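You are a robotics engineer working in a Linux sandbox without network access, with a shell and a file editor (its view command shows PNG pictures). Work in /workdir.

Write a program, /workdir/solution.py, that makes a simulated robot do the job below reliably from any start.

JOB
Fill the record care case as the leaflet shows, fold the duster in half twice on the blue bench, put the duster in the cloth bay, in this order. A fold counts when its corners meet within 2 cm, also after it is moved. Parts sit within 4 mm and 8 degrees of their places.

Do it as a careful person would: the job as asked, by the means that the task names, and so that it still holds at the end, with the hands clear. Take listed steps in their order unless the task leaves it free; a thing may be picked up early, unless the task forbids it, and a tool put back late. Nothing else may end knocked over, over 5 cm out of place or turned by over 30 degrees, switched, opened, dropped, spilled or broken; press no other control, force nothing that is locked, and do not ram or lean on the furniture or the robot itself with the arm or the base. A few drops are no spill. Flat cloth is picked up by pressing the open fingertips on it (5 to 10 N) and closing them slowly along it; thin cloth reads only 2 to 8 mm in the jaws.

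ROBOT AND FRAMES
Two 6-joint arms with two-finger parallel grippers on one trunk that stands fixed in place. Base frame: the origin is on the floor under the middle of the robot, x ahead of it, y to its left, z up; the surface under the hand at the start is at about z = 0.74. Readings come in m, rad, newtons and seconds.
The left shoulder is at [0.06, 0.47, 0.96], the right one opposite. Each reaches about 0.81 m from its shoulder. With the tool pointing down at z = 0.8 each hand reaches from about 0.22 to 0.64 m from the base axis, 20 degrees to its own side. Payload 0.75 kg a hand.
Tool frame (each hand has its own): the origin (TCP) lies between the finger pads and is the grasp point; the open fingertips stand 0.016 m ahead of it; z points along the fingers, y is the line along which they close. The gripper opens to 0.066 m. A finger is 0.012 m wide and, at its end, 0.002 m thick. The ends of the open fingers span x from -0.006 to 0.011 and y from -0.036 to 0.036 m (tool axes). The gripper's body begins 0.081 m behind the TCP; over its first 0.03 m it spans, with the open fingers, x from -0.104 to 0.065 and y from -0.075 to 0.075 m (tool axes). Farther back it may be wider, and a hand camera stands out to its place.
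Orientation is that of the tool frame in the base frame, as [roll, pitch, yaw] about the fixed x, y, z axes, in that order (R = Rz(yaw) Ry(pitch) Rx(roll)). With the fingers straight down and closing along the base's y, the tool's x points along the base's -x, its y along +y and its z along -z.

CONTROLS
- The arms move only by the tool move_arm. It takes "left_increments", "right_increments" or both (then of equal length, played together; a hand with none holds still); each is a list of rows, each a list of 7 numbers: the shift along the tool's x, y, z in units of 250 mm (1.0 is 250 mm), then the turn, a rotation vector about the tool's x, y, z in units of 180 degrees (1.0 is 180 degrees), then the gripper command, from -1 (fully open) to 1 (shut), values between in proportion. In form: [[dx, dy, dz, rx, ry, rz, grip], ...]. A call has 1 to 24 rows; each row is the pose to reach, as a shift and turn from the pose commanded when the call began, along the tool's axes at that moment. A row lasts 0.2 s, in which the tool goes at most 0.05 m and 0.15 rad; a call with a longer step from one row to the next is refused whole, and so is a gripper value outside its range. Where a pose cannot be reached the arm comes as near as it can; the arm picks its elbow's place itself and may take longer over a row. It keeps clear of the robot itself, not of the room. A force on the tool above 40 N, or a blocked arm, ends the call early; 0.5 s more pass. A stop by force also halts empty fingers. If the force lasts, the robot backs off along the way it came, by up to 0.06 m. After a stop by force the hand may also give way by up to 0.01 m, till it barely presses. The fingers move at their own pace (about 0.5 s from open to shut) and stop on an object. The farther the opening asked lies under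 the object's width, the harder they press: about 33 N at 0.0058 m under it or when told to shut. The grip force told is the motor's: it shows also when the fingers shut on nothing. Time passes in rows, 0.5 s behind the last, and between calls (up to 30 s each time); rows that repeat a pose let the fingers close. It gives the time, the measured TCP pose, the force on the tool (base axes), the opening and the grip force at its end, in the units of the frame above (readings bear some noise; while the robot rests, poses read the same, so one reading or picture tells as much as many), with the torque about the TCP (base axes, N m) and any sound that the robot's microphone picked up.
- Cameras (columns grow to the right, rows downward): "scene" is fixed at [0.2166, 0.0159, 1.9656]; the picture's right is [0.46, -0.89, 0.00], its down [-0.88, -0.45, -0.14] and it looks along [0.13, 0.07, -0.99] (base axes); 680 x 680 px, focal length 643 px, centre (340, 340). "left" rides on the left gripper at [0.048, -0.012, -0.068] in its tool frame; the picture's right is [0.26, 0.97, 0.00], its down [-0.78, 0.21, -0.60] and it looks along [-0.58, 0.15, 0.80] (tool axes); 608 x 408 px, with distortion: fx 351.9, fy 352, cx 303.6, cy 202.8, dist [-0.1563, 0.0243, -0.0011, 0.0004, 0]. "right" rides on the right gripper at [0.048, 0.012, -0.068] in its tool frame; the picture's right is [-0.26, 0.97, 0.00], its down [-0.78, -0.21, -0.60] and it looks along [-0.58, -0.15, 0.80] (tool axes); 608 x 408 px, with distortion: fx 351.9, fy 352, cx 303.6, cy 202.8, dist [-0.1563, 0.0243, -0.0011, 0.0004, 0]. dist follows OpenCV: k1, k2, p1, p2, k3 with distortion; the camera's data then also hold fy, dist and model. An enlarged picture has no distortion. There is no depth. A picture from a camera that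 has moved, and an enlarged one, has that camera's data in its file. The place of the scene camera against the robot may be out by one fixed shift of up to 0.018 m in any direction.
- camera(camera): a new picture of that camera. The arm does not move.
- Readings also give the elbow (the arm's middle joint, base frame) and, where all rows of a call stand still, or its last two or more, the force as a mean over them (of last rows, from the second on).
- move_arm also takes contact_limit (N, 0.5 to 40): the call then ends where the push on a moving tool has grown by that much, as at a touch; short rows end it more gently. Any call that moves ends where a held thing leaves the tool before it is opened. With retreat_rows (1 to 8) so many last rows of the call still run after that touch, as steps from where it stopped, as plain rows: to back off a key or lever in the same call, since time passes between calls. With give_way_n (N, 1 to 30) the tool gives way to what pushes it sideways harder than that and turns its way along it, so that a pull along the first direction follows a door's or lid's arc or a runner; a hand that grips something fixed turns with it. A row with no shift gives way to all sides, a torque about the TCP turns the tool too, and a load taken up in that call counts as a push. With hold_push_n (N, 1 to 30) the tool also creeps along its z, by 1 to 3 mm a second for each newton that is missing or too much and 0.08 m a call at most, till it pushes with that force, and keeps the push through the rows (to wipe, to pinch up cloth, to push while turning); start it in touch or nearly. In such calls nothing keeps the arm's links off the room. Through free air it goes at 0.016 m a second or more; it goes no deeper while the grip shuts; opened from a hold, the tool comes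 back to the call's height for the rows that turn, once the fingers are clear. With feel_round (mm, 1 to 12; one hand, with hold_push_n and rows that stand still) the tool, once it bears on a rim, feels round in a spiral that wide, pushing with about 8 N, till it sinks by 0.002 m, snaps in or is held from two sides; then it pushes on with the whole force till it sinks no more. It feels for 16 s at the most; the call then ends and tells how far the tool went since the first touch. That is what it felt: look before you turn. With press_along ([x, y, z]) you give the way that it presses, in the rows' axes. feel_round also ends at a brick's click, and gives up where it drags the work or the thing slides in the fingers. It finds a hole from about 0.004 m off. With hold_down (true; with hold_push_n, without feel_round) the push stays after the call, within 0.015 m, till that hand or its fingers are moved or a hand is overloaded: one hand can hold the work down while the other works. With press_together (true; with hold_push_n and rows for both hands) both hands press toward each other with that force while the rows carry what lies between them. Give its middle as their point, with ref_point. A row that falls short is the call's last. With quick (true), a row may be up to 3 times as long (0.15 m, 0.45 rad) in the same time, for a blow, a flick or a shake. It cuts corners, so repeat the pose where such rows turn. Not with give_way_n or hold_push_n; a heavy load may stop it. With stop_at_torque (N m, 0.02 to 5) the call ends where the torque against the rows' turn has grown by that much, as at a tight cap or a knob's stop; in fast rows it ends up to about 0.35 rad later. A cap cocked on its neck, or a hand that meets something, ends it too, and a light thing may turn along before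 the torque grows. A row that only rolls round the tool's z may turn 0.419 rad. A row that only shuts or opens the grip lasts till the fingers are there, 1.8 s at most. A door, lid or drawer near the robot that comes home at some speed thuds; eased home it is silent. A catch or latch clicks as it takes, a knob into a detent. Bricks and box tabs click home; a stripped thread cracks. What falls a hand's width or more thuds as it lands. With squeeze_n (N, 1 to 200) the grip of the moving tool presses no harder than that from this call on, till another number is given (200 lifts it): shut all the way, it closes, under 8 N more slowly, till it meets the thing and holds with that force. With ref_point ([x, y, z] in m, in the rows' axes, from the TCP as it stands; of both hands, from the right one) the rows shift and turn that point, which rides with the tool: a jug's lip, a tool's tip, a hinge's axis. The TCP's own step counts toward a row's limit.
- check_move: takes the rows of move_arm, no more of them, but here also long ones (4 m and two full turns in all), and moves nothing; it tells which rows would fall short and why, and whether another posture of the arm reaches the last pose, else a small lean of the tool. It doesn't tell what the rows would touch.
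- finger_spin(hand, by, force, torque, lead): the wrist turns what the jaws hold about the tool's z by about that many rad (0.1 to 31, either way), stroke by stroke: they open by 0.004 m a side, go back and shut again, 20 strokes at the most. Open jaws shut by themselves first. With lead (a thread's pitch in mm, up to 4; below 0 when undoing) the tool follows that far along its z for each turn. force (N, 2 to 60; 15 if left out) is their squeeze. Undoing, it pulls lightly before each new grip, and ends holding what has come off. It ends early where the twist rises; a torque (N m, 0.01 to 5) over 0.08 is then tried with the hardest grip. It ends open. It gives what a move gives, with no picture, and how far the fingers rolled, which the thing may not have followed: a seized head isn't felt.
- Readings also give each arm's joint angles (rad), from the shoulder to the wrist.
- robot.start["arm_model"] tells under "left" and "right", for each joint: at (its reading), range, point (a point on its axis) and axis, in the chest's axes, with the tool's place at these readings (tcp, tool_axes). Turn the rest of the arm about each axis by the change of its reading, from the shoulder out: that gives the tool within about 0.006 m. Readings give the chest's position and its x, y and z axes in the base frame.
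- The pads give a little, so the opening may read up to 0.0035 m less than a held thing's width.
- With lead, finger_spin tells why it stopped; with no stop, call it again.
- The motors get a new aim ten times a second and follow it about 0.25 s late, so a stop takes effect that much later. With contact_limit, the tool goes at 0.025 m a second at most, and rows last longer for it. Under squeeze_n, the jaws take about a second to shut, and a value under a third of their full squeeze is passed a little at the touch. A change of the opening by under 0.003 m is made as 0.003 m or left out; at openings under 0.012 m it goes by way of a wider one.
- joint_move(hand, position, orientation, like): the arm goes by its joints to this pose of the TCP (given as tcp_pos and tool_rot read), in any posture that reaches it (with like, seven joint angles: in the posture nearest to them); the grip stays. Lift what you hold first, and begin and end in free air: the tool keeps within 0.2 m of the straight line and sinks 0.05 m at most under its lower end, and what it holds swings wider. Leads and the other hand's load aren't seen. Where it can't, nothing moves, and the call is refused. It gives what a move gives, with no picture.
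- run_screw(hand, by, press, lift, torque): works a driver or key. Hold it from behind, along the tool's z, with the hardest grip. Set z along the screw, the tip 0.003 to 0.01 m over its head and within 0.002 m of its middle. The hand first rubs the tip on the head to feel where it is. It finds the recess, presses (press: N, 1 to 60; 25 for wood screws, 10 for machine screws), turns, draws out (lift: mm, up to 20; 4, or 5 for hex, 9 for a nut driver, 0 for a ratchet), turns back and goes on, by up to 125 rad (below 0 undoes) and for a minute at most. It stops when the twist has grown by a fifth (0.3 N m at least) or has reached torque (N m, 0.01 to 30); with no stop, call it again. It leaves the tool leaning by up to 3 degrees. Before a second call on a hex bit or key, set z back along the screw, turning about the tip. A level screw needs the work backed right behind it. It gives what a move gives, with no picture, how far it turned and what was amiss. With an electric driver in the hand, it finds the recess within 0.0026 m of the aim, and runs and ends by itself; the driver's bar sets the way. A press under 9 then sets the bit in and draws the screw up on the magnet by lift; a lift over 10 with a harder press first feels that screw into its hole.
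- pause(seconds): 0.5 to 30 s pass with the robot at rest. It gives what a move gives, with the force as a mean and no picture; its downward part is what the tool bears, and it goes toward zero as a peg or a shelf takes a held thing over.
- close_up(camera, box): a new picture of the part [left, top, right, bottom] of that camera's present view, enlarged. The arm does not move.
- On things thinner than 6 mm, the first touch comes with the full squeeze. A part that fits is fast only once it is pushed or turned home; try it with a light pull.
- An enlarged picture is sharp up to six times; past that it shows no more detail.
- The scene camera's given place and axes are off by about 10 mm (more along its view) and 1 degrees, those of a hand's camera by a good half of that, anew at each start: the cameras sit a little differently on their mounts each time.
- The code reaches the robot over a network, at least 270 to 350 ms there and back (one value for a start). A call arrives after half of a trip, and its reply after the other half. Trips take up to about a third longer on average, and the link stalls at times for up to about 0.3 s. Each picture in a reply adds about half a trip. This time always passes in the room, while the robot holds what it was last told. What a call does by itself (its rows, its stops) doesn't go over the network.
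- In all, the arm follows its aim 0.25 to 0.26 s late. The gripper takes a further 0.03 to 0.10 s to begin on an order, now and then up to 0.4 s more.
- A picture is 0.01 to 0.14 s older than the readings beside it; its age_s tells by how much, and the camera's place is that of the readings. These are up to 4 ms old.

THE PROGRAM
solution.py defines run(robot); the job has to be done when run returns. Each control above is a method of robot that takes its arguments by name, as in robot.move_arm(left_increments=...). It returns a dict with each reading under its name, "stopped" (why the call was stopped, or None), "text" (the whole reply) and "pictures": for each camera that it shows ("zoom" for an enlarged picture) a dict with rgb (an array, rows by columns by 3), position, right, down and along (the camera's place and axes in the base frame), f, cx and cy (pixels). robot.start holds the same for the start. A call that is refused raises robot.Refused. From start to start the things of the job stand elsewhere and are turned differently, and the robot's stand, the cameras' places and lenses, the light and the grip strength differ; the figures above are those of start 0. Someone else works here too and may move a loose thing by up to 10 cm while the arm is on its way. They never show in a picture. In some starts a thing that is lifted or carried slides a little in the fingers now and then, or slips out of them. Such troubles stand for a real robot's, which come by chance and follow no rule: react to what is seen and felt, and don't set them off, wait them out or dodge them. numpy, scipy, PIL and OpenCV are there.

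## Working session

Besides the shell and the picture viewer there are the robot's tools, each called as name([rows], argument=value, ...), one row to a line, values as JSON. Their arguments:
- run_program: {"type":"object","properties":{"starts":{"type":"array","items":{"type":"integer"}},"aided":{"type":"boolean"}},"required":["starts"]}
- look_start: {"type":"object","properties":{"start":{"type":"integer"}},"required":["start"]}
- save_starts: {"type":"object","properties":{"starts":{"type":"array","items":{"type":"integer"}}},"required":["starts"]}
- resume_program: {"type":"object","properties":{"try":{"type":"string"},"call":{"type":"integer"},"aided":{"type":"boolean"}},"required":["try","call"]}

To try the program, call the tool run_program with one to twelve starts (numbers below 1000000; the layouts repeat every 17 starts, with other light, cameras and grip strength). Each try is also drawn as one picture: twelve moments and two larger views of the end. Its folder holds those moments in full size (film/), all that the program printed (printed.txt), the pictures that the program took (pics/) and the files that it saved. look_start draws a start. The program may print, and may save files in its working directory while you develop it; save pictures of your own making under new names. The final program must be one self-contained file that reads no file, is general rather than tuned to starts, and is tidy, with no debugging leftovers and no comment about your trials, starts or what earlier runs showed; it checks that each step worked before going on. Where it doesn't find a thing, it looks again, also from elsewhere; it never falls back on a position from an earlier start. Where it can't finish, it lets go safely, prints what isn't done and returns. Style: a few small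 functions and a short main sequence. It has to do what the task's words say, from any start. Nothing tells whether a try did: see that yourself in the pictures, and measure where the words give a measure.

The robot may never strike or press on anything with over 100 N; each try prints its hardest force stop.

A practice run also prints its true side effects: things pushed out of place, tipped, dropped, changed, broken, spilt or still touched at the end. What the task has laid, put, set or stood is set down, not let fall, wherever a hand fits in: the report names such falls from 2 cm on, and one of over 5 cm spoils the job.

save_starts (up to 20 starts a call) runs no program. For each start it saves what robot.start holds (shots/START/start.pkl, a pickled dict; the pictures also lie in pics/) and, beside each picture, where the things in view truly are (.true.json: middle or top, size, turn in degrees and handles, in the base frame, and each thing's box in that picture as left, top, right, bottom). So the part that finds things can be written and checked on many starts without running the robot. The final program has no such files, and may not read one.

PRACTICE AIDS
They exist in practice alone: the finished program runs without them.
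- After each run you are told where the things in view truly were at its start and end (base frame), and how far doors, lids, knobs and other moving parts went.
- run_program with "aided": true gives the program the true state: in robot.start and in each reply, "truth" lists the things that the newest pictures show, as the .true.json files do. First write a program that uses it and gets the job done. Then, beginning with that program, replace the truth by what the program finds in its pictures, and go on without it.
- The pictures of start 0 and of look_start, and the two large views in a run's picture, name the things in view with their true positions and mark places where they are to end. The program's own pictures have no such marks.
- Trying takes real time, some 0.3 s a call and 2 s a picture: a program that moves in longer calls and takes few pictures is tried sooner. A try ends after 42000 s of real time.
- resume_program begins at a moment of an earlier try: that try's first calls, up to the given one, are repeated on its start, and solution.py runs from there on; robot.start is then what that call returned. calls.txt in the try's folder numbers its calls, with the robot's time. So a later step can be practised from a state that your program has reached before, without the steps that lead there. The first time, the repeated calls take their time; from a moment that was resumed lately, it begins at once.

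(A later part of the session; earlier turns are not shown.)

View /workdir/v/a.png

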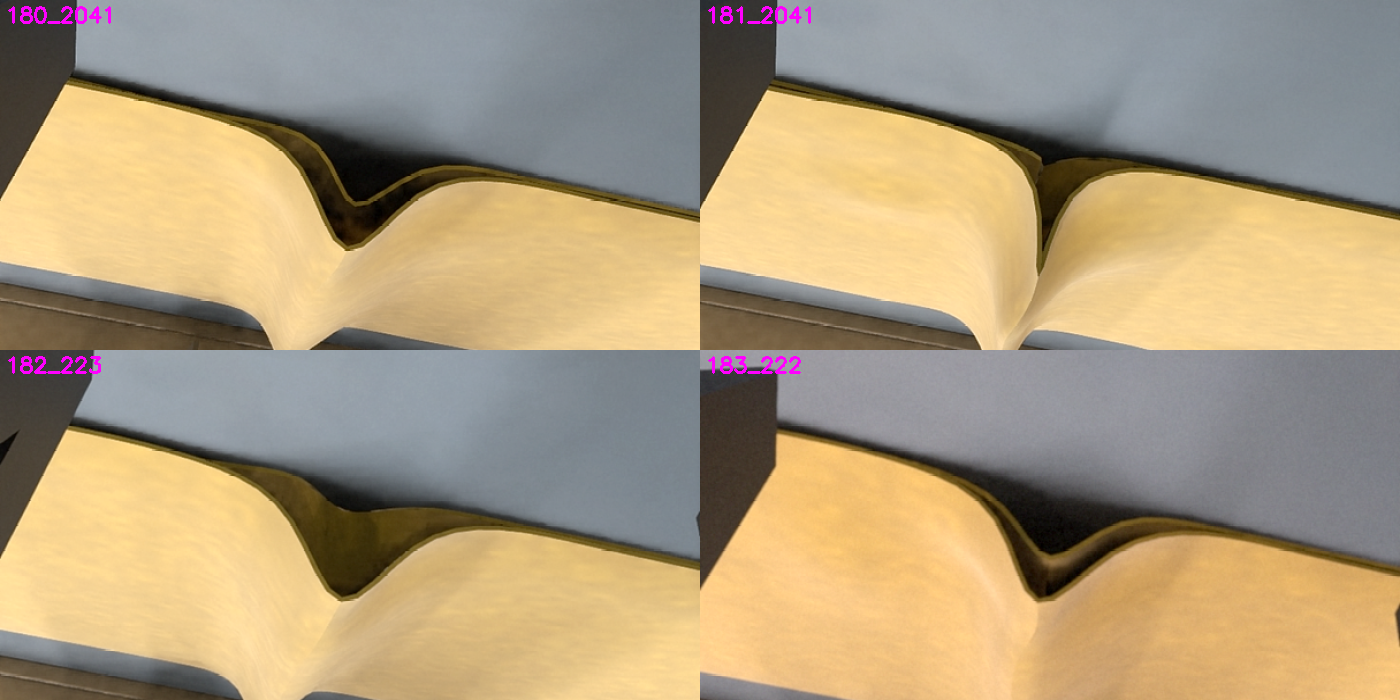

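```bash
cd /workdir && ls
```

```text
__pycache__
bak
build.sh
cache
cl.sh
co.py
cor.py
core.py
cs.sh
dev.py
e41.py
e44.py
e58.py
e60.py
e61.py
e62.py
e63.py
e64.py
e65.py
e66.py
e67.py
e68.py
e69.py
e70.py
e71.py
e72.py
e73.py
e74.py
e75.py
e76.py
e76s.py
e77.py
e80.py
e81.py
e82.py
e84.py
e85.py
e86.py
ed.py
endp.py
f3.py
f4.py
fin.py
fl.sh
idx.py
la.py
lp.py
mont.py
ms.sh
nt.sh
old
ov.py
pe.sh
pics
pj.py
pk.py
rc.sh
runs
sc.sh
shots
show.py
sm.sh
solution.py
src
st.sh
start0
sv.py
t10.py
t40.py
t41.py
t42.py
t43.py
t44.py
t45.py
t46.py
t47.py
t48.py
t49.py
t50.py
t51.py
t52.py
t53.py
t54.py
t55.py
t60.py
t61.py
t62.py
t63.py
t64.py
t65.py
t66.py
t70.py
t71.py
t72.py
t80.py
t81.py
t82.py
t83.py
t85.py
t86.py
t87.py
t88.py
t89.py
tools.py
tr.py
trc.py
tv.py
tw.py
v
wr.py
wv.sh
```

```bash
cd /workdir && cat src/60_cloth.py
```

```text
# ---------------------------------------------------------------- seeing the duster

SIDE = 0.2995
HALF = SIDE / 2 + 0.02  # the most that a folded side may measure
Patch = namedtuple("Patch", "area border")  # points all over the duster, and along its edge where that is not hidden


def yellow_patch(view, middle, half, faint=0.5):
    """The duster as the view shows it within half of a point, with what its sheen makes faint; None if it does not."""
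    cell = half / 280
    ticks = np.arange(-half, half, cell)
    points = lift(grid(middle[0] + ticks, middle[1] + ticks), middle[2]).reshape(len(ticks), len(ticks), 3)
    pixels = view.project(points)
    yellow, known = -view.tints(pixels)[..., 1], view.shows(pixels)
    _, labels = cv2.connectedComponents(cv2.morphologyEx(((yellow > faint) & known).astype(np.uint8), cv2.MORPH_OPEN, np.ones((3, 3))))
    area = ((np.bincount(labels.ravel(), (yellow > 0.8).ravel()) * cell ** 2 > min(0.002, 0.1 * half ** 2))[labels] & (labels > 0)).astype(np.uint8)
    if not area.any():
        return None
    cv2.drawContours(area, cv2.findContours(area, cv2.RETR_EXTERNAL, cv2.CHAIN_APPROX_NONE)[0], -1, 1, -1)
    edge = cv2.morphologyEx(area, cv2.MORPH_GRADIENT, cv2.getStructuringElement(cv2.MORPH_CROSS, (3, 3)))
    return Patch(points[area > 0], points[edge & cv2.erode(known.astype(np.uint8), np.ones((7, 7)), borderValue=0) > 0])


def beside_case(scene, view):
    """The view with the case and its parts blanked out."""
    view = without(view, scene.places)
    hide(view, apply(scene.case, grid((-1, 1), (-1, 1), (0, 1)) * (*CASE, RIM)))
    return view


def four_corners(patch):
    """Corners of the straight sides that fit a patch, leftward round from the near right; None if a side is hidden."""
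    corners = cv2.boxPoints(cv2.minAreaRect(patch.area[:, :2].astype(np.float32))).astype(float)
    around = corners - corners.mean(0)
    corners, points = corners[np.argsort(np.arctan2(around[:, 1], around[:, 0]))], patch.border[:, :2]
    for width in (0.025, 0.012, 0.006):
        lines = []
        for start, end in zip(corners, np.roll(corners, -1, 0)):
            along, length = unit(end - start), np.linalg.norm(end - start)
            s, d = ((points - start) @ [[along[0], -along[1]], [along[1], along[0]]]).T
            side = (np.abs(d) < width) & (s > width) & (s < length - width)
            if side.sum() < 40 or np.ptp(s[side]) < 0.4 * length:
                return None
            dx, dy, x, y = cv2.fitLine(points[side].astype(np.float32) * 1000, cv2.DIST_HUBER, 0, 0.01, 0.001).ravel()
            lines.append(np.cross((x / 1000, y / 1000, 1), (dx, dy, 0)))
        crossings = np.cross(np.roll(lines, 1, 0), lines)
        corners = crossings[:, :2] / crossings[:, 2:]
    return lift(corners, BENCH)


def overview(scene):
    """A new picture of the fixed camera."""
    view = View(scene.robot.camera(camera="scene")["pictures"]["scene"])
    view.T = scene.whole.T
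    return view


def find_duster(scene, view):
    return yellow_patch(beside_case(scene, view), scene.case[:3, 3] + (0.1, 0.3, 0), 0.55)


def see_duster(scene, arm):
    """Its corners as this hand's camera sees them, looking from other sides where that is needed."""
    scene.latest = overview(scene)
    patch = find_duster(scene, scene.latest)
    for attempt, turn in enumerate(TURNS):
        area = patch.area if patch else apply(scene.case, lift(grid((-0.1, 0.2), (0.2, 0.6)), 0))
        middle, size = (area.min(0) + area.max(0)) / 2, np.ptp(area, axis=0).max()
        if view := look_at(scene, arm, middle, 0.25 + 0.75 * size + 0.05 * min(attempt, 2), turn):
            patch = yellow_patch(beside_case(scene, view), middle, 0.6 * size + 0.08)
            if patch and (corners := four_corners(patch)) is not None:
                park(scene, arm)
                return corners
    raise Unfinished("the duster's outline was not found")


def duster_moved(scene):
    """Whether the fixed camera now shows it where the bench was bare, or bare bench where it was."""
    views = scene.latest, overview(scene)
    patches = [find_duster(scene, view) for view in views]
    return any(patch and shows_bench(view, patch.area[None, ::3]).mean() > 0.02 for patch, view in zip(patches, views[::-1]))


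def spans(corners):
    """Its two lengths away from the robot and its two lengths across."""
    return np.linalg.norm(corners[[[1, 2], [3, 2]]] - corners[[[0, 3], [0, 1]]], axis=-1)


def edge_touch(corners, side, inset):
    """The touch inside the middle of a side, heading inward; the sides are right, far, left and near."""
    start, end = corners[side], corners[(side + 1) % 4]
    inward = np.cross((0, 0, 1), unit(end - start))
    return np.r_[(start + end) / 2 + inset * inward, bearing(inward), 0, 0]


# ---------------------------------------------------------------- handling cloth
# A touch is where the fingertips are, their heading, and how they lean ahead and to the left (as tangents).

def touch_at(frame, x, y, z, yaw, ahead=0, left=0):
    return np.r_[apply(frame, (x, y, z)), heading(frame) + yaw, ahead, left]


def touching(touch):
    """The tool pose for a touch."""
    ahead, left = flat(0, 0, 0, touch[3])[:3, :2].T
    z = unit(touch[4] * ahead + touch[5] * left - (0, 0, 1))
    y, T = unit(left - z * (left @ z)), np.eye(4)
    T[:3, :3] = np.c_[np.cross(y, z), y, z]
    return raised(pose(touch[:3]) @ T, 0.0085 * abs(T[2, 0])) @ pose(-PAD)


def present_touch(arm, near):
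    """The touch of a hand as it stands, with its heading counted near to this angle."""
    T = arm.T
    yaw = bearing(T[:3, 1] - T[:3, 2] * T[2, 1] / T[2, 2]) - QUARTER_TURN
    lean = apply(flat(0, 0, 0, -yaw), T[:3, 2] / -T[2, 2])[:2]
    return np.r_[apply(raised(T, -0.0085 * abs(T[2, 0])), PAD), near + (yaw - near + np.pi) % (2 * np.pi) - np.pi, lean]


def reaching(arm, touch, level):
    """That pose, leaning farther where the arm's reach needs it; level turns the hand so that it need not roll."""
    out = unit(apply(flat(0, 0, 0, -touch[3]), touch[:3] - arm.foot[:3, 3])[:2])
    against = min(out @ unit(touch[4:]), 0) * min(np.linalg.norm(touch[4:]) / 0.3, 1)
    more = (np.arctan(out[1] / out[0]), np.sign(out[0]), 0) if level else (0, *unit(out - against * unit(touch[4:])))
    for lean in np.tan(np.arange(0, 1.25, 0.01)):
        T = touching(touch + lean * np.r_[0, 0, 0, more])
        if arm.joints(T)[2] > 0.7 and arm.joints(T)[1] < 1.15:
            return T
    raise Unfinished("the duster is out of the %s hand's reach" % arm.side)


def joint_paths(routes, step, level=False):
    """Each arm's way along its route of touches, all in step."""
    legs = [np.linalg.norm(np.diff(route, axis=0) * np.repeat([1, 0.15], 3), axis=1) for route in routes.values()]
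    marks = np.r_[0, np.cumsum(np.max(legs, axis=0))]
    ticks = np.linspace(0, marks[-1], int(marks[-1] / step) + 2)[1:]
    between = {arm: np.transpose([np.interp(ticks, marks, column) for column in np.transpose(route)]) for arm, route in routes.items()}
    return {arm: [arm.joints(reaching(arm, touch, level)) for touch in touches] for arm, touches in between.items()}


def pushing(aim, push):
    """The joint aim with as much on top as makes the soft joints press straight down by push newtons."""
    levers = [forward(aim)[2, 3] - forward(aim + step)[2, 3] for step in 1e-4 * np.eye(6)]
    return aim + push * GIVE * levers / 1e-4


def press(scene, touches, openings, pushes):
    """Press the open fingertips on the cloth; gives the joint aims that keep them so."""
    poses, aims = {arm: reaching(arm, touch, True) for arm, touch in touches.items()}, {}
    if any(hand_room(scene, T, opening, None) < 0.001 for T, opening in zip(poses.values(), openings)):
        raise Unfinished("there is no room for the hand at the duster")
    for (arm, T), opening, push in zip(poses.items(), openings, pushes):
        arm.grip = opening
        travel(scene, arm, raised(T, 0.04))
        down = arm.leads([arm.joints(raised(T, height)) for height in np.linspace(0.036, 0, 13)], False)
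        aims[arm] = down + [pushing(down[-1], push * share) for share in (0.5, 1, 1, 1)]
    if duster_moved(scene):
        raise Retry("the duster is not where it was")
    play(aims)
    return {arm: rows[-1] for arm, rows in aims.items()}


def set_jaws(aims, openings):
    """Take the jaws to these openings at these aims. Cloth that shifts in them can end a call early."""
    for arm, opening in zip(aims, openings):
        arm.grip = opening
    for _ in range(2):
        with suppress(Retry):
            return play({arm: [aim] for arm, aim in aims.items()})


def holds_cloth(arm):
    return arm.grip == 0 and arm.opening > 0.0008


def carry(routes, step=0.015):
    """Take the pinched cloth from where the hands are along their routes."""
    paths = joint_paths({arm: [present_touch(arm, route[0][3]), *route] for arm, route in routes.items()}, step)
    for _ in range(4):
        try:
            play({arm: arm.leads(path, True) for arm, path in paths.items()})
            paths = None
        except Retry:
            done = sum(np.linalg.norm(np.array(path) - arm.q, axis=1) for arm, path in paths.items()).argmin()
            paths = {arm: path[done:] for arm, path in paths.items()}
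        if not all(map(holds_cloth, routes)):
            raise Retry("the duster is not in the jaws")
        if not paths:
            return
    raise Retry("an arm is held up")


def ruck(scene, touches, openings, pushes):
    """Push up a low wave in all layers, and leave it standing."""
    aims = press(scene, touches, openings, pushes)
    for gathered in np.linspace(0, 0.0165, 5)[1:]:
        set_jaws(aims, openings - gathered)
    with suppress(Retry):
        play({arm: arm.leads(arm.line(arm.T, raised(arm.T, 0.03), 0.005), True) for arm in touches})
    scene.latest = overview(scene)


def pinch(scene, touches, openings, pushes, creep=0, steps=10):
    """Press on the cloth, shut the jaws along it while the touches creep by so much, and lift the tips clear."""
    aims = press(scene, touches, openings, pushes)
    ways = {arm: arm.joints(reaching(arm, touch + creep, True)) - arm.joints(reaching(arm, touch, True)) for arm, touch in touches.items()}
    for share in np.r_[1:steps + 1, steps] / steps:
        set_jaws({arm: aims[arm] + share * ways[arm] for arm in aims}, np.multiply(openings, 1 - share))
    carry({arm: [present_touch(arm, touch[3]) + (0, 0, 0.01, 0, 0, 0)] for arm, touch in touches.items()}, 0.004)


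def pinch_wave(scene, touches, openings, pushes):
    """Pinch a wave in one go, before its inner layer can sink away.

    The left jaws go astride its crest, which their camera shows jutting out at the duster's edge.
    """
    (_, left), cell = touches, 0.00025
    view, frame = left.look(), flat(*touches[left][:4])
    outs, asides = np.arange(0, 0.016, cell), np.arange(-0.011, 0.011, cell)
    points = apply(frame, lift(grid(outs, asides), 0.018)).reshape(len(outs), len(asides), 3)
    juts = cell * (view.tints(view.project(points))[..., 1] < -0.45).sum(0)
    crest = np.average(asides, weights=np.maximum(juts - juts.max() + 0.001, 0))
    touches[left][:3] = apply(frame, (max(juts.max() - 0.011, -0.003), crest - 0.0003, 0))
    pinch(scene, touches, openings, pushes, steps=1)


def release(scene, arms):
    """Open the jaws slowly where they are, and take the hands away."""
    aims = {arm: backward(inv(arm.shoulder) @ arm.aim) for arm in arms if arm.grip == 0}
    for opening in (0.008, 0.014, 0.02):
        set_jaws(aims, (opening, opening))
    for arm in arms:
        persist(arm.follow, arm.line(arm.T, raised(arm.T, 0.04), 0.006))
    for arm in arms:
        park(scene, arm)


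def slide(scene, touches, goal):
    """Pull the cloth over the bench under the first hand's open fingertips; a second hand holds it down."""
    press(scene, touches, [OPEN, OPEN], [5, 20])
    arm, start = next(iter(touches.items()))
    path = [arm.q] + joint_paths({arm: [start, goal]}, 0.008, True)[arm]
    ways = np.clip(np.diff(path, axis=0) / 0.0012, -1, 1)
    ways[:, 1] = 1
    aims = [pushing(arm.lead(q, way), 5) for q, way in zip(path[1:], ways)]
    play({arm: aims + aims[-1:]})
    release(scene, touches)


# ---------------------------------------------------------------- folding the duster
# Both hands pinch the ends of the fold line and lift it, so that the halves hang side by side. They are laid down
# trailing, as a layer that is pushed keeps a wave; the second time they are drawn up over the bench's edge.
# Two layers are first rucked up with wide jaws, or the pinch would take the upper one alone.
# Pairs of figures are for the right and the left hand. The routes are the right hand's touches: in the folding frame
# for the folds, in the case's frame into the bay.

SPREAD = np.array([0.17, 0.19])  # the middle of the duster before it is folded
Grip = namedtuple("Grip", "action nearer openings pushes")
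Fold = namedtuple("Fold", "insets leans grips thickness route")
ONE_LAYER = [Grip(pinch, nearer=(0.001, 0.001), openings=(0.04, 0.04), pushes=(14, 14))]
TWO_LAYERS = [Grip(ruck, nearer=(0.0055, 0.0003), openings=(0.057, 0.0525), pushes=(25, 27)),
              Grip(pinch_wave, nearer=(0.0015, 0), openings=(0.028, 0.028), pushes=(22, 20))]
FIRST_FOLD = Fold(insets=(0.01, 0.012), leans=(0.45, 0), grips=ONE_LAYER, thickness=0.0008, route=[
    (0.14, 0.065, 0.16, 1.27, 0.5, 0), (0.108, 0.095, 0.16, 0.97, 0.5, 0), (0.073, 0.145, 0.16, 0.67, 0.5, 0),
    (0.03, 0.216, 0.147, 0.3, 0.4, 0.1), (0.032, 0.178, 0.125, 0.23, 0.3, 0.1), (0.035, 0.135, 0.095, 0.15, 0.2, 0.1),
    (0.037, 0.098, 0.06, 0.09, 0.1, 0.1), (0.04, 0.069, 0.025, 0.05, 0.1, 0.1), (0.04, 0.049, 0.004, 0.02, 0.1, 0.1)])
SECOND_FOLD = Fold(insets=(0.0145, 0.011), leans=(0.5, -0.25), grips=TWO_LAYERS, thickness=0.0021, route=[
    (-0.03, 0.061, 0.15, QUARTER_TURN, 0.5, 0.2), (-0.03, 0.061, 0.04, QUARTER_TURN, 0.5, 0.4),
    (0.02, 0.061, 0.012, QUARTER_TURN, 0.5, 0.3), (0.15, 0.061, 0.005, QUARTER_TURN, 0.5, 0.3)])
INTO_BAY = [
    (0.04, 0.222, 0.052, 0.68, 0.3, 0.3), (0.066, 0.172, 0.052, 0.3, 0.3, 0.3), (0.05, 0.13, 0.042, -0.08, 0.3, 0.2),
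    (0, 0.086, 0.024, -0.45, 0.3, 0.2), (-0.056, 0.026, 0.014, -0.62, 0.3, 0.2)]


def folding_frame(scene, left, right):
    """A frame on the bench's near edge, between the arms and clear of the case's left wall."""
    leftmost = apply(scene.case, lift(outline(CASE, 0, 0.01)[0], 0))[:, 1].max()
    return flat(scene.edge, max(leftmost, (left.foot + right.foot)[1, 3] / 2 + 0.02), BENCH)


def next_pull(frame, corners):
    """The pull by one side that the open duster needs to lie flat and square where both hands reach it, if any."""
    slack, off = SIDE - spans(corners).min(1), SPREAD - apply(inv(frame), corners.mean(0))[:2]
    askew = abs(edge_touch(corners, 0, 0)[3] - QUARTER_TURN)
    if slack.max() < 0.011 and np.abs(off).max() < 0.015 and askew < 0.08:
        return None
    axis = slack.argmax() if slack.max() > 0.011 else np.abs(off).argmax()
    outward = np.eye(2)[axis] * np.sign(off[axis])
    start = edge_touch(corners, int(np.round(bearing(outward) / QUARTER_TURN) + 1) % 4, 0.04)
    goal = touch_at(frame, *SPREAD + (SIDE / 2 - 0.04) * outward, 0, bearing(-outward))
    goal[:2] += outward * max(slack[axis] + 0.005 - (goal - start)[:2] @ outward, 0)
    for touch in (start, goal):
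        touch[3] = (touch[3] + 0.75 * np.pi) % np.pi - 0.75 * np.pi
    return start, goal


def smooth(scene, left, right, corners, slack):
    """Take a wave out of the once folded duster: one hand holds its near end, the other draws the far end away."""
    away = unit(corners[1:3].sum(0) - corners[[0, 3]].sum(0))
    start = np.r_[edge_touch(corners, 1, 0.05)[:3], bearing(away), 0, 0]
    hold = np.r_[edge_touch(corners, 3, 0.05)[:3], bearing(away) + QUARTER_TURN, 0.5, 0]
    slide(scene, {left: start, right: hold}, start + np.r_[(slack - 0.002) * away, 0, 0, 0])


def line_ends(scene, left, right, corners, way, grip):
    """The touches at the ends of the fold line; the right one lies farther in where the case is in its way."""
    for inset in way.insets[0] + np.arange(0, 0.013, 0.002):
        touch = edge_touch(corners, 0, inset) + (-grip.nearer[0], 0, 0, 0, way.leans[0], 0)
        if hand_room(scene, reaching(right, touch, True), grip.openings[0], None) > 0.001:
            break
    return {right: touch, left: np.r_[edge_touch(corners, 2, way.insets[1])[:3] - (grip.nearer[1], 0, 0), touch[3], way.leans[1], 0]}


def fold(scene, left, right, corners, way):
    """Fold the duster along the line from the middle of its right side to the middle of its left side."""
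    for grip in way.grips:
        grip.action(scene, line_ends(scene, left, right, corners, way, grip), grip.openings, grip.pushes)
    if not way.thickness < left.opening < 0.006:
        raise Retry("the left jaws have missed a layer, or hold a lump")
    lifted = {arm: present_touch(arm, QUARTER_TURN) + (0, 0, 0.15, 0, 0, 0) for arm in (right, left)}
    carry({arm: [touch] for arm, touch in lifted.items()})
    for arm, touch in lifted.items():
        arm.trim = arm.trim + arm.joints(reaching(arm, touch, False)) - arm.q
    width = np.linalg.norm((lifted[left] - lifted[right])[:2]) + 0.004
    route = [touch_at(folding_frame(scene, left, right), *touch) for touch in way.route]
    carry({right: route, left: [touch + (width * np.cos(touch[3]), width * np.sin(touch[3]), 0, 0, way.leans[1] - touch[4], 0) for touch in route]})
    release(scene, [left, right])


def fold_twice(scene, arms):
    """Look at the duster and take the next step with it, till it lies folded in four."""
    left, right = arms
    for _ in range(16):
        corners = see_duster(scene, left)
        lengths = spans(corners).max(1)
        folded = lengths < 0.7 * SIDE
        if (lengths[folded] > HALF).any():
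            raise Unfinished("the duster's corners do not meet")
        if folded.all():
            return
        try:
            if folded.any() and (slack := SIDE - spans(corners)[0].min()) > 0.008:
                smooth(scene, left, right, corners, slack)
            elif folded.any():
                fold(scene, left, right, corners, SECOND_FOLD)
            elif pull := next_pull(folding_frame(scene, left, right), corners):
                slide(scene, {left: pull[0]}, pull[1])
            else:
                fold(scene, left, right, corners, FIRST_FOLD)
        except Retry:
            release(scene, arms)
    raise Unfinished("the duster could not be folded")


# ---------------------------------------------------------------- putting the duster in its bay

def corner_tip(scene, arm, guess, inward):
    """Where a corner's tip is, from two close views, as it may stand up."""
    crossings, points = [], []
    for turn in (-0.6, 0.4):
        view = look_at(scene, arm, guess + 0.01 * inward, 0.18, turn)
        patch = view and yellow_patch(beside_case(scene, view), guess + 0.03 * inward, 0.07)
        if patch is None:
            raise Retry("the duster's corner is not where it was")
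        depths = patch.area @ inward
        points.append(patch.area[depths < depths.min() + 0.001].mean(0))
        ray = unit(points[-1] - view.T[:3, 3])
        crossings.append(np.eye(3) - np.outer(ray, ray))
    return np.r_[np.linalg.solve(sum(crossings), sum(map(np.dot, crossings, points)))[:2], BENCH]


def draw_in(scene, arm, bite):
    """Take the closed corner, where all layers join, and draw the duster in a curve over the wall into the bay.

    One finger holds the layers down; the other, a little lower, sweeps the tip up against it.
    A small bite takes all layers, where a large one would take only the upper two.
    """
    corners = see_duster(scene, arm)
    inward = unit(corners[3] - corners[1])
    ahead, tip = np.cross(inward, (0, 0, 1)), corner_tip(scene, arm, corners[1], inward)
    opening = bite + 0.005
    touch = np.r_[tip + (bite - opening / 2) * inward + 0.007 * ahead, bearing(ahead), 0.2, 0.05]
    pinch(scene, {arm: touch}, [opening], [20], np.r_[(opening / 2 + 0.002) * inward, 0, 0, 0.07])
    carry({arm: [touch_at(scene.case, *touch) for touch in INTO_BAY]}, 0.01)


def in_bay(scene, arm):
    """Whether the hand's camera shows the duster inside the bay, no larger than a neat quarter."""
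    middle = apply(scene.case, (*BAY[0], FLOOR + 0.004))
    view = look_at(scene, arm, middle + (0, 0.03, 0), 0.42, 0)
    patch = view and yellow_patch(without(view, scene.places), middle, 0.2, faint=0.65)
    park(scene, arm)
    if patch is None:
        return False
    size = cv2.minAreaRect(patch.area[:, :2].astype(np.float32))[1]
    return within(BAY, apply(inv(scene.case), patch.area)).min() > -0.012 and max(size) < HALF


def stow(scene, arms):
    """Lay the folded duster in the bay, and see that all is in its place."""
    right = arms[1]
    for bite in (0.02, 0.023, 0.026, 0.03):
        survey(scene, arms)
        try:
            draw_in(scene, right, bite)
            break
        except Retry:
            continue
        finally:
            release(scene, [right])
    survey(scene, arms)
    if not in_bay(scene, right):
        raise Unfinished("the duster does not lie folded in its bay")
    for part in PARTS:
        if not scene.seated(part):
            raise Unfinished("the %s has left its pocket" % part.name)
```

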